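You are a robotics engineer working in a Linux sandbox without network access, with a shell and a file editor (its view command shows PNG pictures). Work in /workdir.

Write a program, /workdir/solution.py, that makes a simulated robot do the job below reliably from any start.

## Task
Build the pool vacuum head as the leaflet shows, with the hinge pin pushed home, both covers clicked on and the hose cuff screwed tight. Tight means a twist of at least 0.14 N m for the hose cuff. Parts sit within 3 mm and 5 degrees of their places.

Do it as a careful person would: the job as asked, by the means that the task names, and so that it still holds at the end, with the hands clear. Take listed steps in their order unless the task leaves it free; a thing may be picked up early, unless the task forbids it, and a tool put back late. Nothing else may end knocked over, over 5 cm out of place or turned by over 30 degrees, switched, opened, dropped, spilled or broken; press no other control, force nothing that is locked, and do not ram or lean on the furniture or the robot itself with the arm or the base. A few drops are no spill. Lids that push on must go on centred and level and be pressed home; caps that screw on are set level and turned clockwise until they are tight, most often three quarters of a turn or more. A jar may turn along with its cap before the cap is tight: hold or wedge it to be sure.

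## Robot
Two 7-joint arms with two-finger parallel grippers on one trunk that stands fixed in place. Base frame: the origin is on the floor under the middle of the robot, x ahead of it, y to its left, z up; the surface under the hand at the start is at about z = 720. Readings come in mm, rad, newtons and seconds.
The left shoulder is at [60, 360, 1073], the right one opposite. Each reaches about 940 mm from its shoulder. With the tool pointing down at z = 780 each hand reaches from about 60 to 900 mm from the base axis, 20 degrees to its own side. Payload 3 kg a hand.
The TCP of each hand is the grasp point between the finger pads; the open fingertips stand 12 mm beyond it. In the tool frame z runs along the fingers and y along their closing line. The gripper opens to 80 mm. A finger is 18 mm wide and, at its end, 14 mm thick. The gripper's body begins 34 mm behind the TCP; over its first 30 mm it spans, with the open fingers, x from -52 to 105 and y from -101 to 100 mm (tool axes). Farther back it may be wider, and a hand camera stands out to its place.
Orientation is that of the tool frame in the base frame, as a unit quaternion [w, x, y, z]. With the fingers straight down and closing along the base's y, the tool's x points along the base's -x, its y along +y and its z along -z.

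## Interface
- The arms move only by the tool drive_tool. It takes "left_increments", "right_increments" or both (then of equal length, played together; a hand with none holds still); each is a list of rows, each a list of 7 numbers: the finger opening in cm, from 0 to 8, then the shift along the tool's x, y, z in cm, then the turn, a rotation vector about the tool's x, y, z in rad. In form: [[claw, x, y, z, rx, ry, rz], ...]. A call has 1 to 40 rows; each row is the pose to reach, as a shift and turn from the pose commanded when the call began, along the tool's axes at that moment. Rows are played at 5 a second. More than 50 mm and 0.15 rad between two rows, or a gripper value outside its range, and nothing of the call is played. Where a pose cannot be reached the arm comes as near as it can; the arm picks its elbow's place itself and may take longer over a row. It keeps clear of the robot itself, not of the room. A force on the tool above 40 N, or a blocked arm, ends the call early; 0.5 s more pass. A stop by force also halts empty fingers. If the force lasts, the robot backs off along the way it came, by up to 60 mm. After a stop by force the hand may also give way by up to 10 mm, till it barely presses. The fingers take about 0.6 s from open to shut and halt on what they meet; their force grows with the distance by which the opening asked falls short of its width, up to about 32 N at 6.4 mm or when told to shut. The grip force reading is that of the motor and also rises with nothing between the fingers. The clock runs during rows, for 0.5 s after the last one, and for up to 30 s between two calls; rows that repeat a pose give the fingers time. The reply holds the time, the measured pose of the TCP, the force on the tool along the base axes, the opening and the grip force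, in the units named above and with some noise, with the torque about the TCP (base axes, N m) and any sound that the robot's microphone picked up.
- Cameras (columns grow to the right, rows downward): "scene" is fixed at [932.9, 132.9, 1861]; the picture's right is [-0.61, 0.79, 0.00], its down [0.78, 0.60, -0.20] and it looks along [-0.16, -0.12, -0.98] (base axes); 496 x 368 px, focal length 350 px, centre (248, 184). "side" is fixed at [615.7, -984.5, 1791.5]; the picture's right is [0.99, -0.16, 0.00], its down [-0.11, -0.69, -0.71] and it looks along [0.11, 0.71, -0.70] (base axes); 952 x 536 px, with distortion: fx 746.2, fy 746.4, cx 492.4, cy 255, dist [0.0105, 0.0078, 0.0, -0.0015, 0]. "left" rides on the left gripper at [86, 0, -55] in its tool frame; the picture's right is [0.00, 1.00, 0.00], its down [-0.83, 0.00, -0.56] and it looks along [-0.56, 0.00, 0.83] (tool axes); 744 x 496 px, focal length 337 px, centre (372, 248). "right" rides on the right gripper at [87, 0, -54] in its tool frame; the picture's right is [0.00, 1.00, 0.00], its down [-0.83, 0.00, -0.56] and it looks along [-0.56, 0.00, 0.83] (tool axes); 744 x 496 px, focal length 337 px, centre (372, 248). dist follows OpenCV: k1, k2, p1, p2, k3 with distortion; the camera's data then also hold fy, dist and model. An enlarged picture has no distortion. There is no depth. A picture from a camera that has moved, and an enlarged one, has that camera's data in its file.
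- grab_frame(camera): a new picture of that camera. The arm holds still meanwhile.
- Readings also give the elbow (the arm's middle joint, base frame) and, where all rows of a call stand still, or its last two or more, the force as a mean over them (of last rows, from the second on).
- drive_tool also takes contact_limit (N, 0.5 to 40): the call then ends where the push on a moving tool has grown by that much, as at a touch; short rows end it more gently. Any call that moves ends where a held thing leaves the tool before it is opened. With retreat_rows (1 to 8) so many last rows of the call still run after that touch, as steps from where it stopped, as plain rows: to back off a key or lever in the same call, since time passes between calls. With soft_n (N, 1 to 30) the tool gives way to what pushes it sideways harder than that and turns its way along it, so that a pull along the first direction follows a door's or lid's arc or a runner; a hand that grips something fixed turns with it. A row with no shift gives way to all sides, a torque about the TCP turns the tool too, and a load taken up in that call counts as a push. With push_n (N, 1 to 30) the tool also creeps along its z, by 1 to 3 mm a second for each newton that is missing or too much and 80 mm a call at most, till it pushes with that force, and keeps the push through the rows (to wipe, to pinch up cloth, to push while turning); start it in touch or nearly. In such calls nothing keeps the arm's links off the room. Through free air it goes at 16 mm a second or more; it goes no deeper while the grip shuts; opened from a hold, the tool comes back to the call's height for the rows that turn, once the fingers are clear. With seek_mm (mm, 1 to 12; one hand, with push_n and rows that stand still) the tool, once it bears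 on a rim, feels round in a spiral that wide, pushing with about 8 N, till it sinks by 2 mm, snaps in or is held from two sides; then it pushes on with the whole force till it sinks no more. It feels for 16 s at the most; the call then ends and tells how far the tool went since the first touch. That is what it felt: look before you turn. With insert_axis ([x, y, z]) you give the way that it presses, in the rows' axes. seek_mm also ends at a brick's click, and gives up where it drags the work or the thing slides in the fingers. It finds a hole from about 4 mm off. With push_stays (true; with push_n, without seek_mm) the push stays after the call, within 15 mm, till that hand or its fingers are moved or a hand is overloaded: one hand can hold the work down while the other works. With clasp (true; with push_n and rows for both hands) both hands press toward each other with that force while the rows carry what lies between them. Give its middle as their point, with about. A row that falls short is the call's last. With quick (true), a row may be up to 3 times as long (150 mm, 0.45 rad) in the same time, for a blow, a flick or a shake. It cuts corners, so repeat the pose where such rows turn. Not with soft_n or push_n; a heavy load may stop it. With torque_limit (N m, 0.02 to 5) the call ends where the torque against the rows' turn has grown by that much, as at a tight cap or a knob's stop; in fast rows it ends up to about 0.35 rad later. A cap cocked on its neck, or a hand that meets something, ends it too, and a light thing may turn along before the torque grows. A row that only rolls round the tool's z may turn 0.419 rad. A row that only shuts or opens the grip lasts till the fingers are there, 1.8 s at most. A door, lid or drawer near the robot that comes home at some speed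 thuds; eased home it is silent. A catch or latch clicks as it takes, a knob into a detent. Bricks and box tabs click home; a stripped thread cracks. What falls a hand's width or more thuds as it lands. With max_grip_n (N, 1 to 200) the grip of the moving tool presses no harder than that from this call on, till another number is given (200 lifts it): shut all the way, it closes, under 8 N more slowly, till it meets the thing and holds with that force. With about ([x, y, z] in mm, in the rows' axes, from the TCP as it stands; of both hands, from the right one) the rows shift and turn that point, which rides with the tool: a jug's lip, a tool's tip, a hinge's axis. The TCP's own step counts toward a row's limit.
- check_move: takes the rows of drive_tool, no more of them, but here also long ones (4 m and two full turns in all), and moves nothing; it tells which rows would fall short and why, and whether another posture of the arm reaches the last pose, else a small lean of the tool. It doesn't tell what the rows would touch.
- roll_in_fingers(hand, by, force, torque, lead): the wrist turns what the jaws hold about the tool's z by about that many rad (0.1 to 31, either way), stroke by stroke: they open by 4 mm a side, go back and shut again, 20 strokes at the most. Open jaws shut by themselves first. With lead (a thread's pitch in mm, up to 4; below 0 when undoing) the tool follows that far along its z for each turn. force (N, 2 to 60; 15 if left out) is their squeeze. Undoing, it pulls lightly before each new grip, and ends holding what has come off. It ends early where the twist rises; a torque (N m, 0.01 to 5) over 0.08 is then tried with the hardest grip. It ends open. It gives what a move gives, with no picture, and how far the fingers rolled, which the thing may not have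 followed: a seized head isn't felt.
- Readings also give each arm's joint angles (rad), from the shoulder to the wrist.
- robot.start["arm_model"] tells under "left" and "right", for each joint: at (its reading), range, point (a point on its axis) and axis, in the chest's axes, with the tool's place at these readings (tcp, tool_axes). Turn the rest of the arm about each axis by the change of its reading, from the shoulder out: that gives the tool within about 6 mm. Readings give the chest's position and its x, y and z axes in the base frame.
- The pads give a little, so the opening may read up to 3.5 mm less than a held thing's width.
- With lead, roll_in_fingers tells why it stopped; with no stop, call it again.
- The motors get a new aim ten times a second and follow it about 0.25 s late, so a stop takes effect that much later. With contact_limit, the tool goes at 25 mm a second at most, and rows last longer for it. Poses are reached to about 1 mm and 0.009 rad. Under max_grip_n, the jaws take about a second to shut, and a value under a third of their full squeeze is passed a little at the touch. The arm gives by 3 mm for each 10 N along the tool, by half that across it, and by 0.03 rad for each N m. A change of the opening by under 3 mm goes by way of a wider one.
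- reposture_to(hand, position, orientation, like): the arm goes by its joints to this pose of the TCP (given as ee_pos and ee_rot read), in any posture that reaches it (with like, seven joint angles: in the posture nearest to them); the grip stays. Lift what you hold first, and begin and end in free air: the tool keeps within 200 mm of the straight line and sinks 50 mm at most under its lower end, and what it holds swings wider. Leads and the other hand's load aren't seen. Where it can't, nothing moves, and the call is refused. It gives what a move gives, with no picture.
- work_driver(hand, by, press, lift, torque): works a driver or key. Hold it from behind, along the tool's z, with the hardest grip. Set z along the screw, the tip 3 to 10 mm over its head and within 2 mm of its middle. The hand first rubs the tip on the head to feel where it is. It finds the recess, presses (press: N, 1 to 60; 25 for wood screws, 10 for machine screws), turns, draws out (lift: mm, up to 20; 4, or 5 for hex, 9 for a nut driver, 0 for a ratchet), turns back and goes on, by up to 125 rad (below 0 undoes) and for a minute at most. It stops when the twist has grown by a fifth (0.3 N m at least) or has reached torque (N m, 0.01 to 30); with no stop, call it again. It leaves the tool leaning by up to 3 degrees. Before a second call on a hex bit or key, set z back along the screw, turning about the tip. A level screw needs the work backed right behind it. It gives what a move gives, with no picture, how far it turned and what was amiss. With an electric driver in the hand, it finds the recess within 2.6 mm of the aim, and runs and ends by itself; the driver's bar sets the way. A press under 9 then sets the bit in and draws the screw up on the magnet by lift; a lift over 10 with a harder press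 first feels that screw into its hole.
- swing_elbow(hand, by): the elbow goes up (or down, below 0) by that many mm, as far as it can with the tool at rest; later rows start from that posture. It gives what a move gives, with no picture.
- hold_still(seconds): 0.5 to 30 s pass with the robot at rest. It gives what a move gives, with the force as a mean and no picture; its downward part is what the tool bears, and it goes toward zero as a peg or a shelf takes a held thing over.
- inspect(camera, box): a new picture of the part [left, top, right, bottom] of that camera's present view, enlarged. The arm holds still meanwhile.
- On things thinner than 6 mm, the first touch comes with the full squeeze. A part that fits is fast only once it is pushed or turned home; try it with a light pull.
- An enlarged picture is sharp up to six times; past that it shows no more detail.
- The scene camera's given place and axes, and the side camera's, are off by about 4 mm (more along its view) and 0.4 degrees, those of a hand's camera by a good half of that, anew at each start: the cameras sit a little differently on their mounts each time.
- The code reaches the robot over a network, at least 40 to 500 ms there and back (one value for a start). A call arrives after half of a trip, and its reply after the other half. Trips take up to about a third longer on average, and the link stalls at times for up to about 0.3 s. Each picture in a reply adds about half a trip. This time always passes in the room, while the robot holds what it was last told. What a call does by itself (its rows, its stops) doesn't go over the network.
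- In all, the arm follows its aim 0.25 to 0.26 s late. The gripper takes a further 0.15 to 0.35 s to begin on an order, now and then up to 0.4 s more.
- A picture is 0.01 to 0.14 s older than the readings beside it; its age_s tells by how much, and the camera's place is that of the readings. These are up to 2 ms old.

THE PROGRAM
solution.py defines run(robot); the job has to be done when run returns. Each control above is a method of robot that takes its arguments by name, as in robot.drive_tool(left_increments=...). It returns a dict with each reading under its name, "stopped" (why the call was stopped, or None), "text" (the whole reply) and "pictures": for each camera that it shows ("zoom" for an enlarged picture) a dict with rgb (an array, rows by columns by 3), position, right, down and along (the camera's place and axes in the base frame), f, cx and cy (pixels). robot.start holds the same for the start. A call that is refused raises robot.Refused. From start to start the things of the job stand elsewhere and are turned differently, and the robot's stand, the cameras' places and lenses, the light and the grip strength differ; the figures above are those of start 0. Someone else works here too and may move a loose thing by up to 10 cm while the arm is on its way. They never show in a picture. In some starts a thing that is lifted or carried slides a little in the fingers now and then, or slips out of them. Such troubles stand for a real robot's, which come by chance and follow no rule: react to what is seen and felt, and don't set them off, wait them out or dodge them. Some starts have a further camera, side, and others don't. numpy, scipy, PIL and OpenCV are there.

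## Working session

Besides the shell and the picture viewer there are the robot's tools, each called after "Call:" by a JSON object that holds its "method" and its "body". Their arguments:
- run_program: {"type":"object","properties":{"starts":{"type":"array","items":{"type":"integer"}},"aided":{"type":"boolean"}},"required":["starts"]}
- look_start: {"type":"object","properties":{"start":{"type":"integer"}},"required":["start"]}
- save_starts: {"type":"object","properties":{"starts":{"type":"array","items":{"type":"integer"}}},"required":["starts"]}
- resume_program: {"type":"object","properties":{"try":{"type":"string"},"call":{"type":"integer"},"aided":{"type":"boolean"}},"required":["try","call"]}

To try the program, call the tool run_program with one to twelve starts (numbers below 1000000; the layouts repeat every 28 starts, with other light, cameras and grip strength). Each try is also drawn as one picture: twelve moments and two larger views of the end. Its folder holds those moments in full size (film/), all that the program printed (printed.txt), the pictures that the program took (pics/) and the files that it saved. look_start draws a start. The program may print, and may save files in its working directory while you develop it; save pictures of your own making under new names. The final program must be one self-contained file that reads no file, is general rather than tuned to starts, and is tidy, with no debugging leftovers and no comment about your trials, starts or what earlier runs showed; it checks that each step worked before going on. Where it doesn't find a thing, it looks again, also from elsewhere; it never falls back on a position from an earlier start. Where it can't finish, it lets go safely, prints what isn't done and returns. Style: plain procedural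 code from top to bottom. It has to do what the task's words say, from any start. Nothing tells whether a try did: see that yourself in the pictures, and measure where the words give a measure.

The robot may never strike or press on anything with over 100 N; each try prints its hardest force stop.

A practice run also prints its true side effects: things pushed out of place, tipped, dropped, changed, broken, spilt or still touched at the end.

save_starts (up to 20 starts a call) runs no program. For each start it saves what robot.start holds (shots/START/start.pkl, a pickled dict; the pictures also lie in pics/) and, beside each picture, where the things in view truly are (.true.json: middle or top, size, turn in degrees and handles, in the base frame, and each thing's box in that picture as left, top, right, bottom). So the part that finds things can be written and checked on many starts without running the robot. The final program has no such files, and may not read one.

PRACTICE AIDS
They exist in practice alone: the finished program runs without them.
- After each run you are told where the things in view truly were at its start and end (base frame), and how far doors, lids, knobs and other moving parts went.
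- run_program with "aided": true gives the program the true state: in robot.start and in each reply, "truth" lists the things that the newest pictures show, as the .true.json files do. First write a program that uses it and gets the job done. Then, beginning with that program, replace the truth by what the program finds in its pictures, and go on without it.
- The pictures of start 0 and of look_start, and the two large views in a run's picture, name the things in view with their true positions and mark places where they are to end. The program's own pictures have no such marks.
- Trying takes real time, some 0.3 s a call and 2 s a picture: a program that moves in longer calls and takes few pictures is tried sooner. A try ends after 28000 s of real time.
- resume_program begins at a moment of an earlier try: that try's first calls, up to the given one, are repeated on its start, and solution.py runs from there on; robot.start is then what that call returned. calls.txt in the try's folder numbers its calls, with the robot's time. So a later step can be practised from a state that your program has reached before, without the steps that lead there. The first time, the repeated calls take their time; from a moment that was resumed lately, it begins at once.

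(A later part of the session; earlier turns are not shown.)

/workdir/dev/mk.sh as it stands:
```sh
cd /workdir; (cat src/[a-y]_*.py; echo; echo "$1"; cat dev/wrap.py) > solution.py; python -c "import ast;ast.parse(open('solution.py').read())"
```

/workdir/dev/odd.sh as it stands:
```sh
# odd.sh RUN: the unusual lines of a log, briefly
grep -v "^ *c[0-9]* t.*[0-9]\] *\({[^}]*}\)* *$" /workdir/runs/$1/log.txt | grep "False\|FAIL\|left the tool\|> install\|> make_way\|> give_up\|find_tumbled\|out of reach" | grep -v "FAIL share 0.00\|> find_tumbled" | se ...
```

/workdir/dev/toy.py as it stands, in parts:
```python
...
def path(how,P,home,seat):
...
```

View /workdir/m1.png

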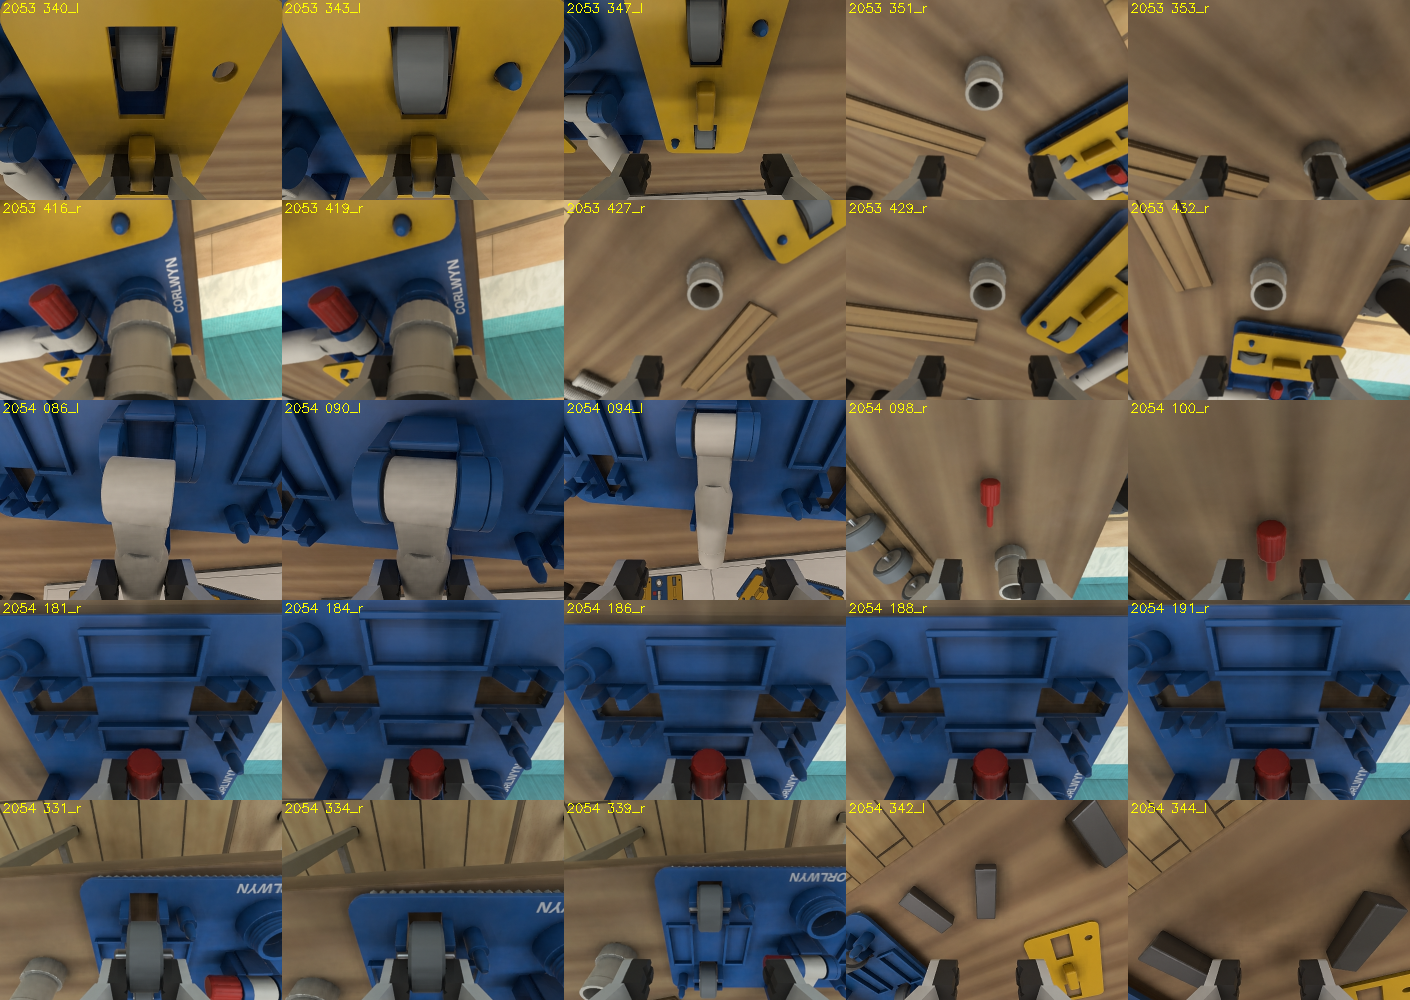

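View /workdir/m0.png

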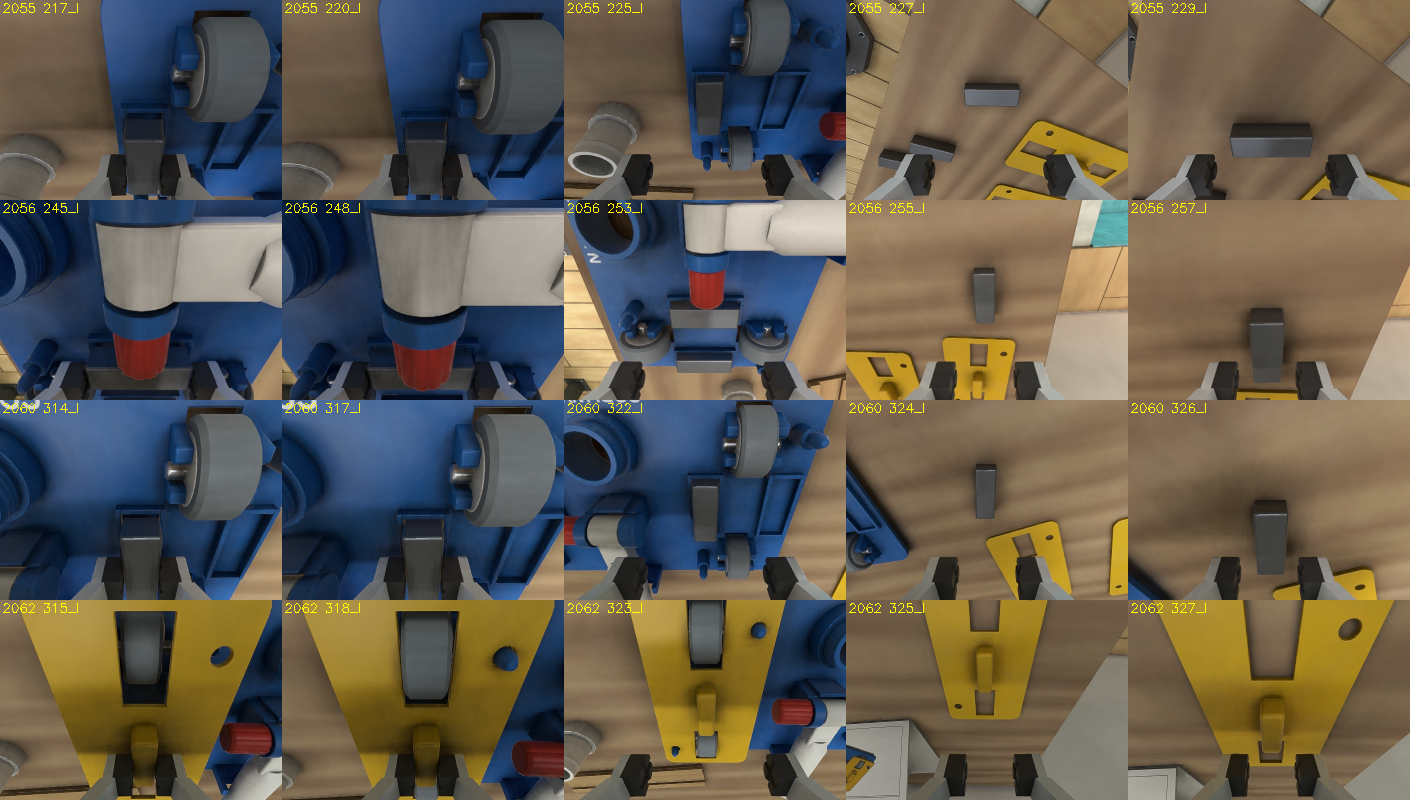

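```bash
cd /workdir && cat > dev/sheet2.py <<'E'
import sys,glob,os,numpy as np,cv2
run,a,b=sys.argv[1],int(sys.argv[2]),int(sys.argv[3]); box=eval(sys.argv[4]) if sys.argv[4:] else (90,30,654,430); W=int(sys.argv[5]) if sys.argv[5:] else 282
fs=[f for f in sorted(glob.glob('/workdir/runs/%s/pics/*.png'%run)) if f.endswith(('left.png','right.png')) and a<=int(os.path.basename(f)[:3])<=b]
ims=[]
for f in fs:
    im=cv2.resize(cv2.imread(f)[box[1]:box[3],box[0]:box[2]],(W,W*(box[3]-box[1])//(box[2]-box[0])),interpolation=cv2.INTER_AREA); cv2.putText(im,os.path.basename(f)[:5],(2,12),0,.42,(0,255,255),1); ims.append(im)
c=1410//W; ims+=[ims[0]*0]*(-len(ims)%c)
cv2.imwrite('/workdir/m0.png',np.vstack([np.hstack(ims[i:i+c]) for i in range(0,len(ims),c)]))
E
python dev/sheet2.py 039_start2053 356 420 "(200,120,544,496)" 200; cp m0.png m1.png; python dev/sheet2.py 039_start2054 101 192 "(90,30,654,496)" 200; sed -n 368,422p runs/039_start2053/calls.txt | awk '{printf "%s:%s:%s ",$1,$2,substr($4,1,1)}'
```

```text
368:679.3:d 369:679.4:g 370:681.3:d 371:681.4:g 372:683.2:d 373:683.3:g 374:685.2:d 375:686.6:d 376:686.6:g 377:688.7:d 378:690.4:d 379:693.5:d 380:695.6:d 381:697.4:d 382:699.2:d 383:703.6:d 384:703.6:g 385:707.0:d 386:707.0:g 387:710.4:d 388:710.5:g 389:718.9:d 390:718.9:g 391:723.1:d 392:723.1:g 393:726.5:d 394:729.3:d 395:729.3:g 396:732.7:d 397:732.8:g 398:736.1:d 399:736.2:g 400:742.9:d 401:744.1:r 402:747.1:d 403:747.2:g 404:748.9:d 405:748.9:g 406:750.5:d 407:752.9:d 408:754.7:d 409:756.2:d 410:759.4:d 411:759.5:g 412:762.1:d 413:762.2:g 414:764.1:d 415:765.7:d 416:765.8:g 417:768.2:d 418:770.0:d 419:771.1:d 420:771.2:g 421:775.8:d 422:779.6:d 
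```

View /workdir/m1.png

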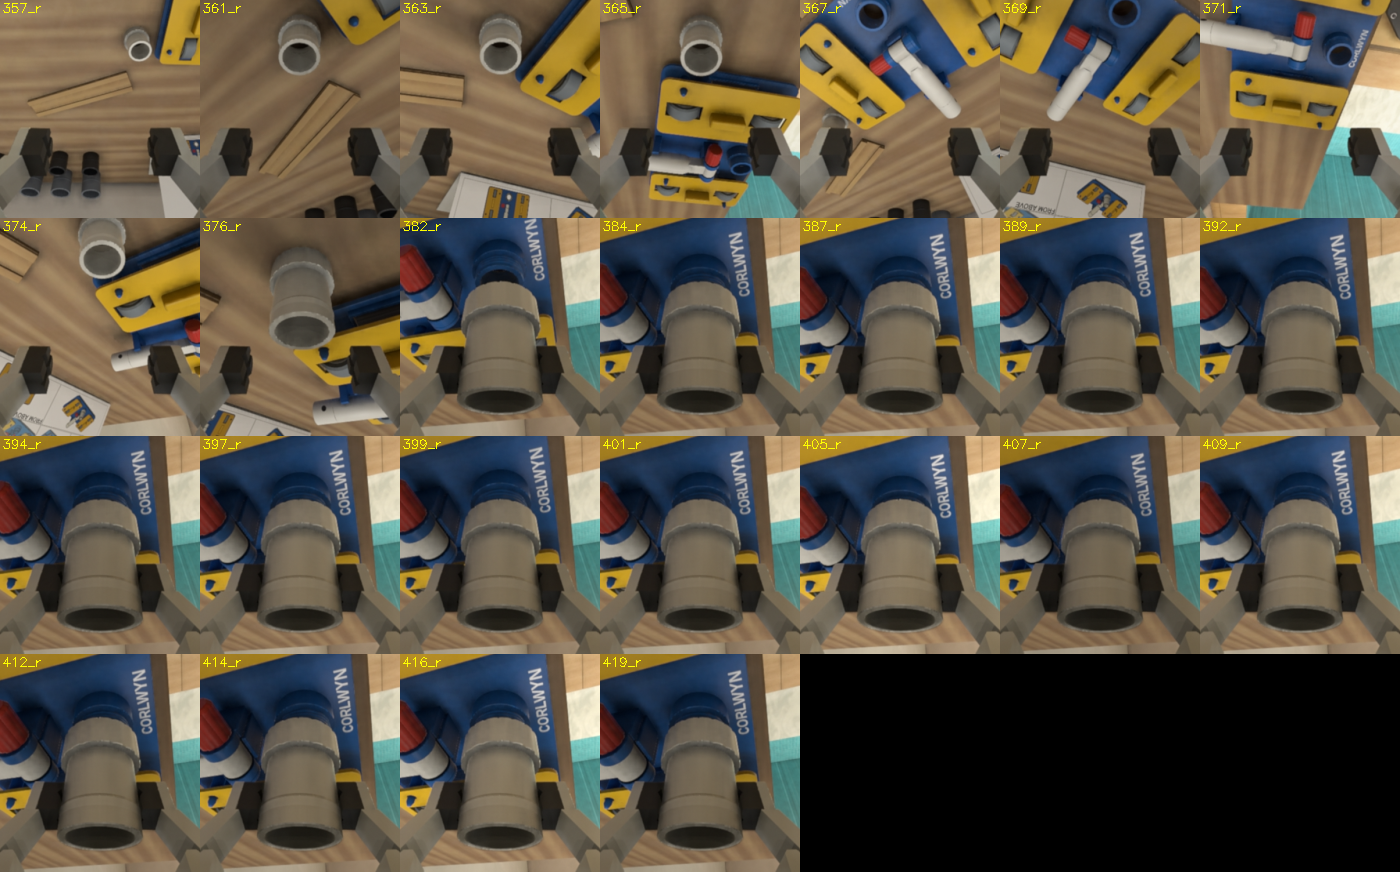

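View /workdir/m0.png

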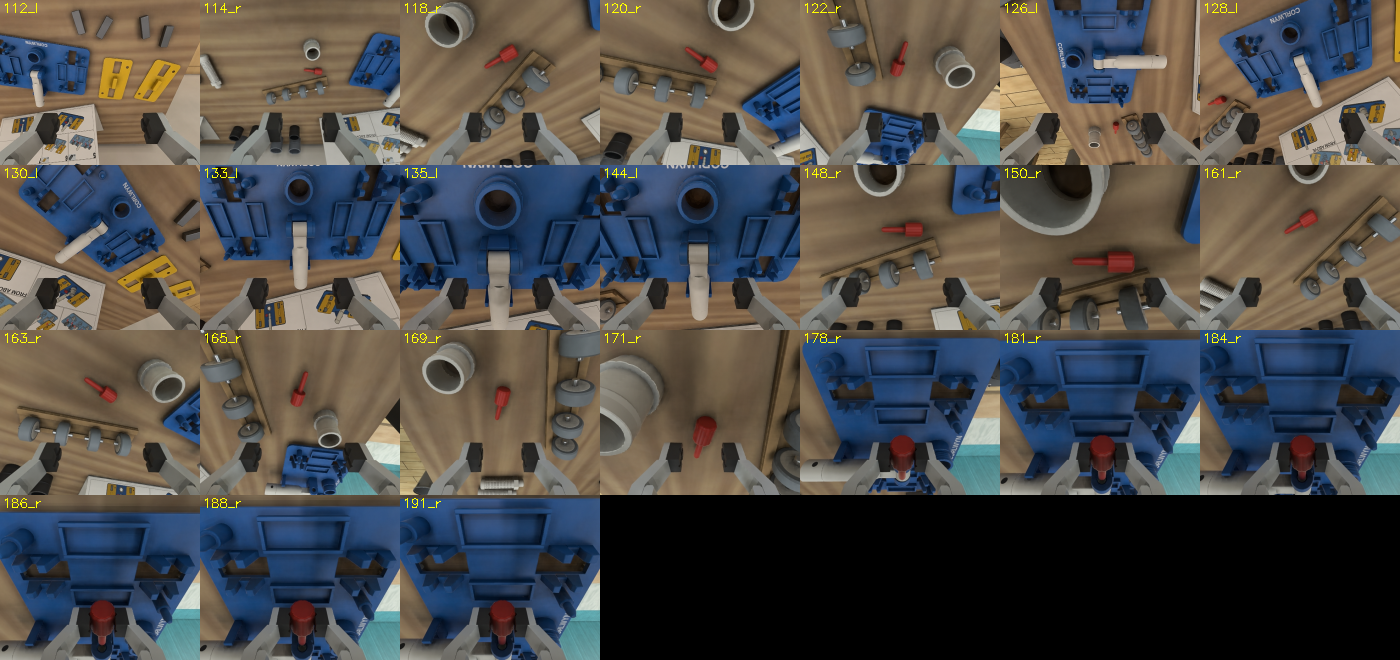

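```bash
cd /workdir && sh dev/mk.sh
```

```text
(no output)
```

Call:
{"method": "run_program", "body": {"starts": [2053,2054], "aided": true}}

```text
start 2053: the program ran to its end; ended at 769 s after 411 calls; force stops 0; side effects: none; picture: runs/040_start2053/film.png
truly, at the start (base frame, mm): vacuum head plate middle [748.0, 43.0, 749.0], turned -82.0 degrees; pole handle middle [691.0, -192.0, 733.0], turned -95.0 degrees; hinge pin middle [609.0, -297.0, 730.0], turned -67.0 degrees; vacuum head wheel middle [814.0, -224.0, 748.0], turned -69.0 degrees; ballast weight middle [667.0, 434.0, 728.0], turned -79.0 degrees; vacuum head wheel middle [835.0, -281.0, 748.0], turned -69.0 degrees; ballast weight middle [672.0, 359.0, 728.0], turned -88.0 degrees; vacuum head wheel middle [854.0, -337.0, 748.0], turned -69.0 degrees; ballast weight middle [608.0, 301.0, 728.0], turned -83.0 degrees; vacuum head wheel middle [878.0, -393.0, 748.0], turned -69.0 degrees; ballast weight middle [621.0, 233.0, 728.0], turned -95.0 degrees; wheel cover middle [860.0, 428.0, 730.0], turned -93.0 degrees; wheel cover middle [842.0, 296.0, 730.0], turned -91.0 degrees; hose cuff middle [699.0, -287.0, 748.0], turned -57.0 degrees; slotted lateral middle [766.0, -691.0, 734.0], turned -89.0 degrees; slotted lateral middle [751.0, -618.0, 734.0], turned -92.0 degrees
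truly, at the end (base frame, mm): vacuum head plate middle [655.0, -6.0, 749.0], turned -91.0 degrees; pole handle middle [713.0, -8.0, 766.0], turned -91.0 degrees; hinge pin middle [655.0, -21.0, 765.0], turned -90.0 degrees; vacuum head wheel middle [712.0, 94.0, 743.0], turned -91.0 degrees; ballast weight middle [656.0, 63.0, 742.0], turned -92.0 degrees; vacuum head wheel middle [708.0, -106.0, 743.0], turned -91.0 degrees; ballast weight middle [653.0, -137.0, 742.0], turned -91.0 degrees; vacuum head wheel middle [602.0, 95.0, 743.0], turned -92.0 degrees; ballast weight middle [654.0, -76.0, 742.0], turned -91.0 degrees; vacuum head wheel middle [598.0, -106.0, 743.0], turned -91.0 degrees; ballast weight middle [657.0, 125.0, 742.0], turned -91.0 degrees; wheel cover middle [657.0, 94.0, 763.0], turned -91.0 degrees; wheel cover middle [653.0, -106.0, 763.0], turned -91.0 degrees; hose cuff middle [603.0, -5.0, 778.0], turned 136.0 degrees; slotted lateral middle [761.0, -552.0, 734.0], turned -87.0 degrees; slotted lateral middle [751.0, -618.0, 734.0], turned -92.0 degrees
pictures 127 calls 411 real 818 failed fits 0 {'drops': 0, 'surveys': 1, 'inspects': 2, 'installs': 17, 'aside': 0, 'pushes': 16, 'giveup': 0, 'short': 0, 'repost': 0, 'tumbled': 0}

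start 2054: the program ran to its end; ended at 969 s after 442 calls; force stops 0; side effects: none; picture: runs/040_start2054/film.png
truly, at the start (base frame, mm): vacuum head plate middle [792.0, 67.0, 749.0], turned -82.0 degrees; pole handle middle [687.0, -140.0, 733.0], turned -91.0 degrees; hinge pin middle [701.0, -324.0, 730.0], turned -93.0 degrees; vacuum head wheel middle [813.0, -193.0, 748.0], turned -74.0 degrees; ballast weight middle [649.0, 441.0, 728.0], turned -91.0 degrees; vacuum head wheel middle [829.0, -251.0, 748.0], turned -74.0 degrees; ballast weight middle [626.0, 378.0, 728.0], turned -73.0 degrees; vacuum head wheel middle [843.0, -309.0, 748.0], turned -74.0 degrees; ballast weight middle [613.0, 206.0, 728.0], turned -78.0 degrees; vacuum head wheel middle [862.0, -366.0, 748.0], turned -74.0 degrees; ballast weight middle [626.0, 271.0, 728.0], turned -120.0 degrees; wheel cover middle [815.0, 456.0, 730.0], turned -106.0 degrees; wheel cover middle [804.0, 309.0, 730.0], turned -97.0 degrees; hose cuff middle [667.0, -195.0, 748.0], turned -88.0 degrees; wheel rest middle [836.0, -280.0, 725.0], turned -74.0 degrees
truly, at the end (base frame, mm): vacuum head plate middle [658.0, -15.0, 749.0], turned -95.0 degrees; pole handle middle [717.0, -20.0, 766.0], turned -95.0 degrees; hinge pin middle [656.0, -30.0, 765.0], turned -97.0 degrees; vacuum head wheel middle [611.0, 90.0, 743.0], turned -95.0 degrees; ballast weight middle [664.0, 53.0, 742.0], turned -95.0 degrees; vacuum head wheel middle [705.0, -119.0, 743.0], turned -95.0 degrees; vacuum head wheel middle [721.0, 79.0, 743.0], turned -95.0 degrees; vacuum head wheel middle [594.0, -109.0, 743.0], turned -94.0 degrees; ballast weight middle [647.0, -146.0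, 742.0], turned -95.0 degrees; wheel cover middle [649.0, -114.0, 763.0], turned -95.0 degrees; wheel cover middle [666.0, 85.0, 763.0], turned -95.0 degrees; hose cuff middle [606.0, -10.0, 778.0], turned 103.0 degrees; slotted lateral middle [761.0, -552.0, 734.0], turned -87.0 degrees; slotted lateral middle [751.0, -618.0, 734.0], turned -92.0 degrees
pictures 137 calls 442 real 975 failed fits 11 {'drops': 0, 'surveys': 3, 'inspects': 2, 'installs': 16, 'aside': 1, 'pushes': 18, 'giveup': 1, 'short': 2, 'repost': 0, 'tumbled': 2}
```

```bash
cd /workdir && cp dev/solution_039.py solution.py; for s in 2053 2054; do echo == $s; sh dev/odd.sh 040_start$s 150; done
```

```text
== 2053
I 'pin', (0, -19, 46.2), 3
   < shift_plate False
I 'pin', (0, -19, 46.2), 6
   < shift_plate False
I 'pin', (0, -19, 46.2), 9
   < shift_plate False
== 2054
   p[4] plate table FAIL share 0.26/0.29* col 0.92
   < grasp False
   c33 t103 l 15 [774.1, 89.7, 868.8] gap 54.7 F [-0.1, 0.1, 0.3] Tz 0.0   ['left hand out of reach, approached as far as the arm can: row 9 (row 9: the 
   c44 t133 r 15 [750.2, 23.3, 876.5] gap 80.1 F [0.6, 0.1, 0.4] Tz 0.0   ['right hand out of reach, approached as far as the arm can: row 4 (row 4: the 
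I 'handle', (0, 0, 46.2), 0
   > make_way 
   < shift_plate False
   < find_tumbled True [22, 23, 24] 0.81/0.81*/0.41/0.81/0.81/0.36/0.81/0.41/0.36 [ 674.6 -229.7  720.3    0.     0.1 -135.3] true_err [-0.4  0.3  0.3] 1
I 'handle', (0, 0, 46.2), 3
   < put_in False
   > give_up 
   < find_tumbled True [29, 30, 31] 0.78/0.54/0.78*/0.61/0.78/0.60/0.34/0.38/0.61 [ 629.  -141.6  733.8 -179.6    2.8   -0.6] true_err [-0.5  0.6  1.2] 1
I 'weight', (0, -69, 22), 0
   < push_in False
   < push_in False
   < push_in False
   < push_in False
   < push_in False
```

```bash
cd /workdir && cat dev/part.sh; grep -n "> install" runs/040_start2053/log.txt | head -8;  awk '/> install \(.pin/{f=1} /> install \(.wheel/{exit} f' runs/040_start2053/log.txt | grep -v "plate table OK" | sed 's/^ *//' | cut -c1-190 | sed -n 14,95p
```

```text
# part.sh RUN PATTERN FROM TO [nth]
L=/workdir/runs/$1/log.txt; n=$(grep -n "$2" $L | sed -n "${5:-1}p" | cut -d: -f1); sed -n "$((n+$3)),$((n+$4))p" $L | grep -v "plate table OK share 0.[6-9].\* " | sed 's/Tz [-0-9.]*//; s/ col / c/; s/{.contact_limit.: \([0-9]*\)}/L\1/; s/^ *//' | cut -c1-${W:-165}
39:> install ('handle', (0, 0, 46.2), 0, 'real 117 s')
75:> install ('pin', (0, -19, 46.2), 0, 'real 147 s')
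117:> install ('pin', (0, -19, 46.2), 3, 'real 185 s')
154:> install ('pin', (0, -19, 46.2), 6, 'real 221 s')
191:> install ('pin', (0, -19, 46.2), 9, 'real 254 s')
228:> install ('pin', (0, -19, 46.2), 12, 'real 283 s')
246:> install ('wheel', (55, 100, 22.6), 0, 'real 319 s')
282:> install ('wheel', (55, -100, 22.6), 0, 'real 350 s')
c65 t153 r 13 [664.2, -52.6, 796.0] gap 19.5 F [-0.4, -0.9, 0.4] Tz 0.01   
> line_up 
p[24] pin right OK share 0.80* col 0.93 moved [ 0.   0.4  0.5 -0.2 -0.   0.2]  true_err [0.4 0.7 0.2]
c67 t156 r 3 [664.6, -53.3, 775.6] gap 19.5 F [0.3, 0.2, -0.5] Tz 0.02 {'contact_limit': 4}  
p[25] pin right OK share 0.68/0.79*/0.80 col 0.90 moved [ 0.1 -0.2  1.3  0.1 -0.   0.1]  true_err [0.2 0.4 0.4]
c69 t158 r 3 [664.5, -52.9, 774.0] gap 19.5 F [0.1, -0.1, 0.2] Tz 0.01 {'contact_limit': 4}  
< line_up True
> push_in 
c70 t160 r 7 [664.1, -42.9, 773.2] gap 19.5 F [-0.3, 0.0, 0.1] Tz -0.02 {'contact_limit': 5}  
p[26] pin right OK share 0.73*/0.77/0.78 col 0.90 moved [ 0.1  0.3  0.6 -0.2 -0.   0.2]  true_err [0.5 0.3 0.2]
c72 t164 r 7 [663.9, -31.9, 773.1] gap 19.5 F [0.7, 0.1, 2.2] Tz -0.01 {'contact_limit': 5}  
p[27] pin right OK share 0.69*/0.76/0.76 col 0.92 moved [ 0.1  0.4  0.6 -0.2 -0.   0.2]  true_err [0.5 1.2 0.5]
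c74 t166 r 11 [664.5, -23.8, 773.4] gap 19.5 F [0.1, 0.5, 1.2] Tz -0.02 {'contact_limit': 5} STOP  the force on the tool changed by as muc 
p[28] pin right OK share 0.70*/0.79/0.79 col 0.91 moved [ 0.1  0.4  0.6 -0.2 -0.   0.2]  true_err [-0.1  0.4  0.2]
< push_in True
< put_in True
> leave 
c76 t169 r 4 [664.5, -23.7, 772.3] gap 27.3 F [-0.6, 0.5, 0.0] Tz 0.01   
c77 t171 r 6 [663.8, -23.7, 817.9] gap 27.3 F [0.6, 0.8, 0.7] Tz 0.04   
c78 t173 r 3 [663.9, -23.8, 822.5] gap 70.4 F [0.8, 0.9, -0.9] Tz 0.0   
p[29] pin plate OK share 0.43/0.63* col 0.88 moved [-0.  -2.6 -0.1  0.   0.  -0. ] place [ -0.2 -34.8  45.2] true_err [-0.2 -1.1  1.1]
< leave None
< install None
> install ('pin', (0, -19, 46.2), 3, 'real 185 s')
> shift_plate 
< shift_plate False
> grasp 
plan pin [664.8  -9.1 765.1] right cost 2.7 grip [  0. -12.  -5.   0.   0. -90.]
c80 t180 r 4 [665.2, -26.0, 867.6] gap 34.4 F [0.1, 0.3, 0.2] Tz -0.01   
p[30] pin plate OK share 0.58*/0.59 col 0.84 moved [ 0.   0.2 -0.   0.  -0.   0. ] place [ -0.2 -34.6  45.2] true_err [-0.2 -0.8  1. ]
c82 t182 r 4 [664.1, -26.7, 796.7] gap 34.4 F [0.2, 0.1, 0.0] Tz 0.01   
p[31] pin plate OK share 0.68*/0.68 col 0.89 moved [-0.  -0.8 -0.   0.  -0.  -0. ] place [ -0.2 -35.4  45.2] true_err [-0.3 -1.9  1.1]
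c84 t185 r 3 [664.6, -28.2, 798.1] gap 34.4 F [-0.2, 0.1, -0.1] Tz -0.03   
c85 t187 r 3 [664.1, -27.9, 770.0] gap 34.4 F [0.4, -0.8, 0.4] Tz 0.08 {'contact_limit': 5}  
c86 t189 r 4 [664.1, -27.9, 770.0] gap 19.4 F [0.5, 0.2, -1.3] Tz -0.01   
< grasp True
> put_in 
c87 t190 r 3 [665.6, -27.6, 770.0] gap 19.4 F [-0.6, 0.0, -1.5] Tz 0.02 {'contact_limit': 4}  
> push_in 
c88 t191 r 3 [665.7, -27.5, 769.9] gap 19.4 F [0.3, 0.2, 0.0] Tz 0.01 {'contact_limit': 5}  
p[32] pin right OK share 0.76/0.84/0.88* col 0.94 moved [ 0.1  1.9 -1.1  8.7  0.   0.2]  true_err [-0.5 -0.1  0.9]
c90 t193 r 3 [665.6, -27.6, 769.9] gap 19.4 F [0.3, 0.1, 0.2] Tz 0.0 {'contact_limit': 5}  
p[33] pin right OK share 0.78*/0.86/0.87 col 0.93 moved [ 0.2 -0.4 -0.6  0.2 -0.   0.1]  true_err [-0.4 -2.5  0.6]
c92 t196 r 10 [665.3, -16.9, 769.8] gap 19.4 F [-1.3, 0.8, -0.1] Tz 0.03 {'contact_limit': 5} STOP  the force on the tool changed by as muc 
p[34] pin right OK share 0.77*/0.83/0.76 col 0.94 moved [ 0.2 -0.4 -0.6  0.2 -0.   0.1]  true_err [ 0.8 -2.6  0.9]
< push_in True
< put_in True
> leave 
c94 t199 r 4 [665.5, -17.2, 769.0] gap 27.1 F [-0.2, -0.6, 0.0] Tz 0.02   
c95 t201 r 6 [665.7, -16.8, 814.9] gap 27.1 F [0.6, 0.3, 0.1] Tz 0.01   
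c96 t203 r 3 [666.1, -16.8, 819.6] gap 70.0 F [-1.5, 0.9, -0.1] Tz -0.02   
p[35] pin plate OK share 0.62/0.73* col 0.91 moved [ 0.2  1.7 -0.1  0.  -0.   0.1] place [  0.1 -33.8  44.5] true_err [-0.1 -1.1  0.5]
< leave None
< install None
> install ('pin', (0, -19, 46.2), 6, 'real 221 s')
> shift_plate 
< shift_plate False
> grasp 
plan pin [665.9   1.9 764.5] right cost 2.6 grip [  0. -12.  -5.   0.   0. -90.]
c98 t210 r 4 [666.3, -15.7, 866.6] gap 34.1 F [0.0, 0.7, -0.6] Tz -0.02   
p[36] pin plate OK share 0.64*/0.61 col 0.86 moved [ 0.   0.2 -0.   0.   0.   0. ] place [  0.1 -33.6  44.5] true_err [ 0.1 -0.6  0.4]
c100 t213 r 4 [666.8, -16.5, 797.4] gap 34.1 F [0.6, 0.8, 0.2] Tz 0.0   
p[37] pin plate OK share 0.71*/0.71 col 0.90 moved [-0.  -0.5 -0.   0.   0.  -0. ] place [  0.1 -34.1  44.4] true_err [ 0.  -1.2  0.4]
c102 t215 r 3 [666.0, -16.0, 797.6] gap 34.1 F [0.6, 0.0, 0.8] Tz 0.0   
c103 t217 r 3 [666.2, -15.5, 768.6] gap 34.1 F [0.1, -0.9, 1.0] Tz 0.0 {'contact_limit': 5}  
c104 t219 r 4 [666.2, -15.5, 768.6] gap 19.2 F [-0.7, 0.9, -0.5] Tz -0.04   
< grasp True
> put_in 
c105 t220 r 3 [665.8, -15.5, 768.8] gap 19.2 F [0.8, -0.8, -2.1] Tz -0.01 {'contact_limit': 4}  
> push_in 
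c106 t221 r 3 [665.8, -15.4, 768.8] gap 19.2 F [-0.1, -0.2, -0.1] Tz 0.0 {'contact_limit': 5}  
p[38] pin right OK share 0.67*/0.68/0.67 col 0.95 moved [ 0.2 -0.3 -0.3  0.1 -0.   0.2]  true_err [ 0.4 -1.7  0.3]
c108 t223 r 3 [665.8, -15.6, 768.8] gap 19.2 F [-0.9, 0.1, -0.2] Tz -0.02 {'contact_limit': 5}  
p[39] pin right OK share 0.68*/0.68/0.76 col 0.95 moved [ 0.2 -0.3 -0.3  0.1 -0.   0.2]  true_err [ 0.4 -1.8  0.3]
c110 t226 r 9 [665.6, -6.0, 769.1] gap 19.2 F [-0.4, 0.7, 1.1] Tz 0.04 {'contact_limit': 5} STOP  the force on the tool changed by as muc 
p[40] pin right OK share 0.68*/0.67/0.73 col 0.94 moved [ 0.2 -0.3 -0.3  0.1 -0.   0.2]  true_err [ 1.1 -1.6  0.5]
< push_in True
< put_in True
> leave 
c112 t228 r 4 [666.0, -6.5, 768.0] gap 27.5 F [-0.3, -0.2, 0.5] Tz 0.0   
c113 t230 r 6 [665.6, -7.0, 813.6] gap 27.5 F [-0.5, 0.5, 0.1] Tz 0.02   
c114 t232 r 3 [665.3, -7.0, 818.1] gap 70.1 F [0.2, 0.0, -0.2] Tz -0.01   
```

```bash
cd /workdir && for r in 031 032 034 036 037 040; do echo -n "$r: "; for d in runs/${r}_start*; do echo -n "$(grep -c "> install ('pin" $d/log.txt) "; done; echo; done; sed -n 154,245p runs/040_start2053/log.txt | sed 's/^ *//; s/{.contact_limit.: \([0-9]*\)}/L\1/; s/ STOP.*/ STOP/' | grep -v "^[<>]" | cut -c1-150 | sed -n 19,70p
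```

```text
031: 2 2 2 2 2 2 2 2 5 2 2 2 
032: 2 2 2 2 2 4 4 2 2 2 2 3 
034:    
036: 3 2 2 2 2 2 3 2 2 2 2 4 
037: 2 5 2 2 2 2 3 2 2 2 2 2 
040: 5 2 
p[40] plate table OK share 0.76* col 0.90 moved [-0.   5.8 -0.1  0.  -0.  -0.1]  true_err [ 0.9 -0.   0.1]
p[40] pin right OK share 0.68*/0.67/0.73 col 0.94 moved [ 0.2 -0.3 -0.3  0.1 -0.   0.2]  true_err [ 1.1 -1.6  0.5]
c112 t228 r 4 [666.0, -6.5, 768.0] gap 27.5 F [-0.3, -0.2, 0.5] Tz 0.0   
c113 t230 r 6 [665.6, -7.0, 813.6] gap 27.5 F [-0.5, 0.5, 0.1] Tz 0.02   
c114 t232 r 3 [665.3, -7.0, 818.1] gap 70.1 F [0.2, 0.0, -0.2] Tz -0.01   
p[41] plate table OK share 0.69* col 0.99 moved [-0.   0.1 -0.1 -0.  -0.  -0. ]  true_err [ 0.8  0.1 -0. ]
p[41] pin plate OK share 0.26/0.63* col 0.96 moved [ 0.5  1.7  0.2 -0.  -0.   0.2] place [  0.8 -29.2  44.5] true_err [ 0.6  0.4 -0.5]
plan pin [666.6  12.4 764.5] right cost 3.9 grip [  0. -12.  -5.   0.   0. -90.]
c116 t238 r 4 [666.4, -4.9, 866.9] gap 35.2 F [-0.8, -0.3, 0.2] Tz 0.01   
p[42] plate table OK share 0.68* col 0.99 moved [-0.2  0.2 -0.2 -0.   0.   0. ]  true_err [ 0.7  0.3 -0.2]
p[42] pin plate OK share 0.67*/0.67 col 0.92 moved [ 0. -0.  0.  0. -0.  0.] place [  0.8 -29.2  44.5] true_err [ 0.4  0.5 -0.6]
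c118 t240 r 4 [666.6, -4.8, 796.4] gap 35.2 F [0.2, 0.6, 0.3] Tz 0.01   
p[43] plate table OK share 0.70* col 0.96 moved [ 0.  -0.1  0.2 -0.   0.  -0. ]  true_err [0.7 0.2 0. ]
p[43] pin plate OK share 0.65*/0.65 col 0.94 moved [ 0.  -0.1  0.   0.   0.   0. ] place [  0.9 -29.3  44.5] true_err [ 0.5  0.4 -0.4]
c120 t242 r 3 [666.5, -4.8, 796.5] gap 35.2 F [-0.6, -0.5, 0.8] Tz 0.02   
c121 t244 r 3 [666.9, -5.5, 770.5] gap 35.2 F [0.3, -0.2, 0.6] Tz -0.02 L5  
c122 t246 r 4 [666.9, -5.5, 770.4] gap 19.1 F [0.1, 0.4, 0.2] Tz -0.02   
c123 t247 r 3 [665.5, -5.6, 771.3] gap 19.1 F [0.2, -1.1, -2.3] Tz 0.02 L4  
c124 t248 r 3 [665.6, -5.5, 771.2] gap 19.1 F [-0.8, 0.1, -0.3] Tz -0.01 L5  
p[44] plate table OK share 0.77* col 0.94 moved [ 0.2 -0.6  0.2 -0.   0.   0.1]  true_err [ 0.9 -0.4  0.2]
p[44] pin right OK share 0.76*/0.71/0.83 col 0.96 moved [ 0.2  0.1 -0.   0.  -0.   0. ]  true_err [ 1.1 -0.  -0.7]
c126 t251 r 3 [665.6, -5.5, 770.4] gap 19.1 F [0.5, 0.0, 0.5] Tz 0.01 L5  
p[45] plate table OK share 0.79* col 0.95 moved [ 0.1  0.1 -0.1  0.  -0.   0. ]  true_err [ 1.  -0.3  0.1]
p[45] pin right OK share 0.70/0.69/0.85* col 0.95 moved [ 0.1 -0.3  1.4  3.3 -0.   0.3]  true_err [ 0.1 -0.3  1. ]
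c128 t253 r 7 [666.4, -1.4, 770.5] gap 19.1 F [0.5, -0.7, 0.2] Tz 0.01 L5 STOP
p[46] plate table OK share 0.79* col 0.95 moved [ 0.5  1.6  0.1 -0.   0.  -0. ]  true_err [0.5 0.3 0.1]
p[46] pin right OK share 0.65/0.71/0.86* col 0.94 moved [ 0.1 -0.4  1.4  3.2  0.   0.3]  true_err [ 0.6 -0.2  1.4]
c130 t256 r 4 [666.2, -1.6, 769.7] gap 27.3 F [-0.1, 0.5, -0.6] Tz 0.03   
c131 t257 r 6 [665.4, -2.7, 814.3] gap 27.3 F [0.1, -0.3, 0.0] Tz -0.05   
c132 t259 r 3 [665.5, -2.6, 820.0] gap 69.5 F [0.1, -0.2, -0.8] Tz 0.01   
p[47] plate table OK share 0.70* col 0.99 moved [ 0.  -0.2 -0.3  0.  -0.  -0. ]  true_err [ 0.5  0.1 -0.1]
p[47] pin plate OK share 0.73*/0.72 col 0.98 moved [ 0.  -0.1  0.   0.  -0.   0. ] place [  0.1 -26.2  45.4] true_err [0.6 0.3 0.6]
plan plate [666.5  37.1 753.6] right cost 1.4 grip [  0.  -10.6 -49.2   0.    0.    0. ]
c134 t267 r 15 [666.9, 23.2, 869.6] gap 78.6 F [-0.6, -0.4, -0.8] Tz 0.0   
p[48] plate table OK share 0.75* col 0.97 moved [-0.1  0.1  0.2  0.   0.1  0. ]  true_err [0.5 0.2 0.1]
c136 t269 r 4 [665.8, 23.0, 801.1] gap 78.6 F [0.0, -0.2, -0.5] Tz 0.0   
p[49] plate table OK share 0.87* col 0.98 moved [-0.1 -0.1  0.1 -0.   0.   0. ]  true_err [0.5 0.1 0.1]
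c138 t271 r 3 [666.8, 22.6, 801.4] gap 78.6 F [-0.5, 0.6, 0.0] Tz -0.01   
c139 t273 r 3 [666.4, 22.9, 769.9] gap 78.6 F [-0.5, -0.6, 0.3] Tz -0.01 L5  
c140 t279 r 4 [666.3, 23.3, 770.2] gap 64.1 F [0.9, -0.2, -0.9] Tz -0.06   
c141 t285 r 12 [657.0, -16.5, 770.1] gap 64.1 F [-1.7, -1.0, 2.9] Tz 0.05 L12  
c142 t287 r 4 [657.2, -17.0, 768.1] gap 78.9 F [-0.2, 0.2, -1.0] Tz 0.0   
c143 t289 r 6 [656.0, -16.9, 813.5] gap 78.9 F [0.3, 0.4, 0.3] Tz 0.05   
p[50] plate table OK share 0.86* col 0.97 moved [-0.  -0.5  0.2  0.   0.1 -0. ]  true_err [ 0.2 -0.6  0.1]grep: runs/034_start2024/log.txt: No such file or directory
grep: runs/034_start2025/log.txt: No such file or directory
grep: runs/034_start2026/log.txt: No such file or directory
```

```bash
cd /workdir && W=170 sh dev/part.sh 040_start2054 "> install ('weight', (0, -69" 1 75 | grep -v "^[<>] \(line_up\|push_in\) *$\|line_up True" | sed 's/ STOP.*/ STOP/'; grep "weight plate" runs/040_start2054/log.txt | tail -4 | cut -c1-200
```

```text
> grasp 
plan weight [614.1 205.7 727.9] left cost 5.7 grip [  0.   0. -11.   0.   0. -90.]
c242 t570 l 14 [614.8, 206.7, 828.4] gap 70.2 F [0.1, 0.2, -0.9]    
p[79] weight table OK share 0.94* c1.00 moved [-0.4  0.1 -0.  -0.  -0.   0.3]  true_err [ 0.7 -0.3 -0.1]
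c244 t572 l 4 [613.3, 206.3, 758.5] gap 70.2 F [0.2, 0.6, 0.0]    
p[80] weight table OK share 0.90* c1.00 moved [ 0.4  0.  -0.  -0.   0.   0.6]  true_err [ 1.1 -0.2 -0.2]
c246 t575 l 3 [614.4, 205.9, 758.2] gap 70.2 F [0.2, -0.1, 0.4]    
c247 t576 l 3 [613.6, 204.9, 738.9] gap 70.2 F [0.1, 0.3, -0.2]  L5  
c248 t578 l 4 [613.6, 205.0, 738.8] gap 55.7 F [1.3, -0.3, 0.2]    
< grasp True
> put_in 
c249 t580 l 5 [613.7, 205.3, 755.2] gap 55.7 F [-0.3, -0.4, -1.2]    
c250 t584 l 14 [649.5, -80.7, 782.9] gap 55.7 F [-0.3, 0.0, -1.8]    
p[81] weight left OK share 0.56/0.92* c1.00 moved [ 0.5  0.1 -1.6  0.1 -0.  -0. ]  true_err [ 1.4 -1.  -0.5]
c252 t587 l 3 [649.5, -80.5, 763.9] gap 55.7 F [-0.5, -0.7, -0.4]  L4  
p[82] weight left OK share 0.84* c0.99 moved [ 0.2 -0.4 -0.9  0.   0.  -0. ]  true_err [ 0.7 -0.6  0.3]
c254 t590 l 3 [648.9, -80.8, 763.1] gap 55.7 F [-0.2, 0.0, -1.4]  L4  
c255 t591 l 5 [648.9, -80.4, 759.6] gap 55.7 F [0.2, -0.3, -2.3]  L4 STOP
p[83] weight left OK share 0.97* c0.99 moved [ 0.3 -0.4 -0.9  0.   0.  -0. ]  true_err [ 0.8 -0.5  0.6]
< push_in False
c257 t593 l 3 [648.6, -80.8, 762.7] gap 55.7 F [-0.4, -0.4, -2.1]    
p[84] weight left OK share 0.91* c0.99 moved [ 0.2 -0.4 -0.9 -0.   0.  -0.1]  true_err [ 1.1 -0.4  0.8]
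c259 t596 l 3 [648.6, -80.8, 762.7] gap 55.7 F [-0.5, -0.6, -2.4]  L4  
c260 t597 l 5 [648.7, -80.9, 759.3] gap 55.7 F [-1.0, -0.9, 0.0]  L4 STOP
p[85] weight left OK share 0.95* c0.99 moved [ 0.3 -0.4 -0.9 -0.   0.  -0. ]  true_err [ 0.9 -0.4  0.8]
< push_in False
c262 t600 l 3 [649.9, -80.7, 762.4] gap 55.7 F [-0.7, -0.2, -1.9]    
p[86] weight left OK share 0.89* c0.99 moved [ 0.2 -0.3 -0.9 -0.   0.  -0.1]  true_err [ 1.1 -0.6  0.8]
c264 t602 l 3 [648.5, -78.7, 763.0] gap 55.7 F [0.2, 0.9, -0.9]  L4  
c265 t604 l 5 [648.9, -79.5, 759.6] gap 55.7 F [-0.2, -0.7, -1.5]  L4 STOP
p[87] weight left OK share 0.97* c0.98 moved [ 0.3 -0.5 -0.9  0.   0.  -0.1]  true_err [ 1.1 -0.1  0.7]
< push_in False
c267 t606 l 3 [648.9, -78.9, 763.2] gap 55.7 F [1.1, 0.0, -1.6]    
p[88] weight left OK share 0.81* c0.98 moved [ 0.2 -0.3 -0.7 -0.   0.  -0. ]  true_err [ 1.2 -0.6  0.5]
c269 t609 l 3 [649.4, -81.5, 762.7] gap 55.7 F [0.1, 0.6, -0.9]  L4  
p[89] weight left OK share 0.93* c0.99 moved [ 0.3 -0.4 -0.9 -0.   0.  -0.1]  true_err [ 0.5 -0.1 -0. ]
c271 t611 l 3 [649.0, -82.0, 762.8] gap 55.7 F [-0.5, -0.5, -1.8]  L4  
c272 t613 l 5 [648.8, -81.6, 759.6] gap 55.7 F [0.2, 0.4, -0.2]  L4 STOP
p[90] weight left OK share 0.93* c1.00 moved [ 0.3 -0.4 -0.9 -0.   0.  -0. ]  true_err [ 1.1 -0.3  0. ]
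< push_in False
c274 t615 l 3 [649.7, -81.9, 763.3] gap 55.7 F [-1.0, 0.7, -2.0]    
p[91] weight left OK share 0.89* c1.00 moved [ 0.2 -0.4 -0.9  0.   0.  -0.1]  true_err [ 0.7 -0.7  0.5]
c276 t618 l 3 [649.8, -81.1, 763.0] gap 55.7 F [-0.1, -0.2, -1.7]  L4  
c277 t619 l 5 [650.1, -81.4, 760.2] gap 55.7 F [-0.5, -0.4, -0.4]  L4 STOP
p[92] weight left OK share 0.96* c0.98 moved [ 0.3 -0.4 -0.9 -0.   0.  -0.1]  true_err [ 1.3 -0.1  0.3]
< push_in False
c279 t621 l 3 [650.9, -80.8, 762.1] gap 55.7 F [-0.6, 0.1, -1.7]    
  p[109, 110, 111] weight plate OK share 0.83* col 1.00 moved [ 0.  -0.3 -1.   1.1 -0.1  0.4] place [  -0.3 -132.1   20.7] true_err [-1.  -0.6 -1. ]
  p[109, 110, 111] weight plate OK share 0.96* col 1.00 moved [ 0.2  0.  -0.2  0.9  0.2 -0. ] place [ -0.7 -68.4  21.7] true_err [-0.4 -0.1 -0.1]
  p[109, 110, 111] weight plate OK share 0.95* col 0.99 moved [-0.4  0.2 -0.5  1.4  0.3  0.1] place [ 0.2 69.  21.8] true_err [-0.8  0.9 -0.3]
  p[109, 110, 111] weight plate OK share 0.92* col 0.98 moved [ 0.1  0.2 -0.3  1.5 -0.  -0.1] place [  0.2 132.   21.5] true_err [ 0.1  0.7 -0.7]
```

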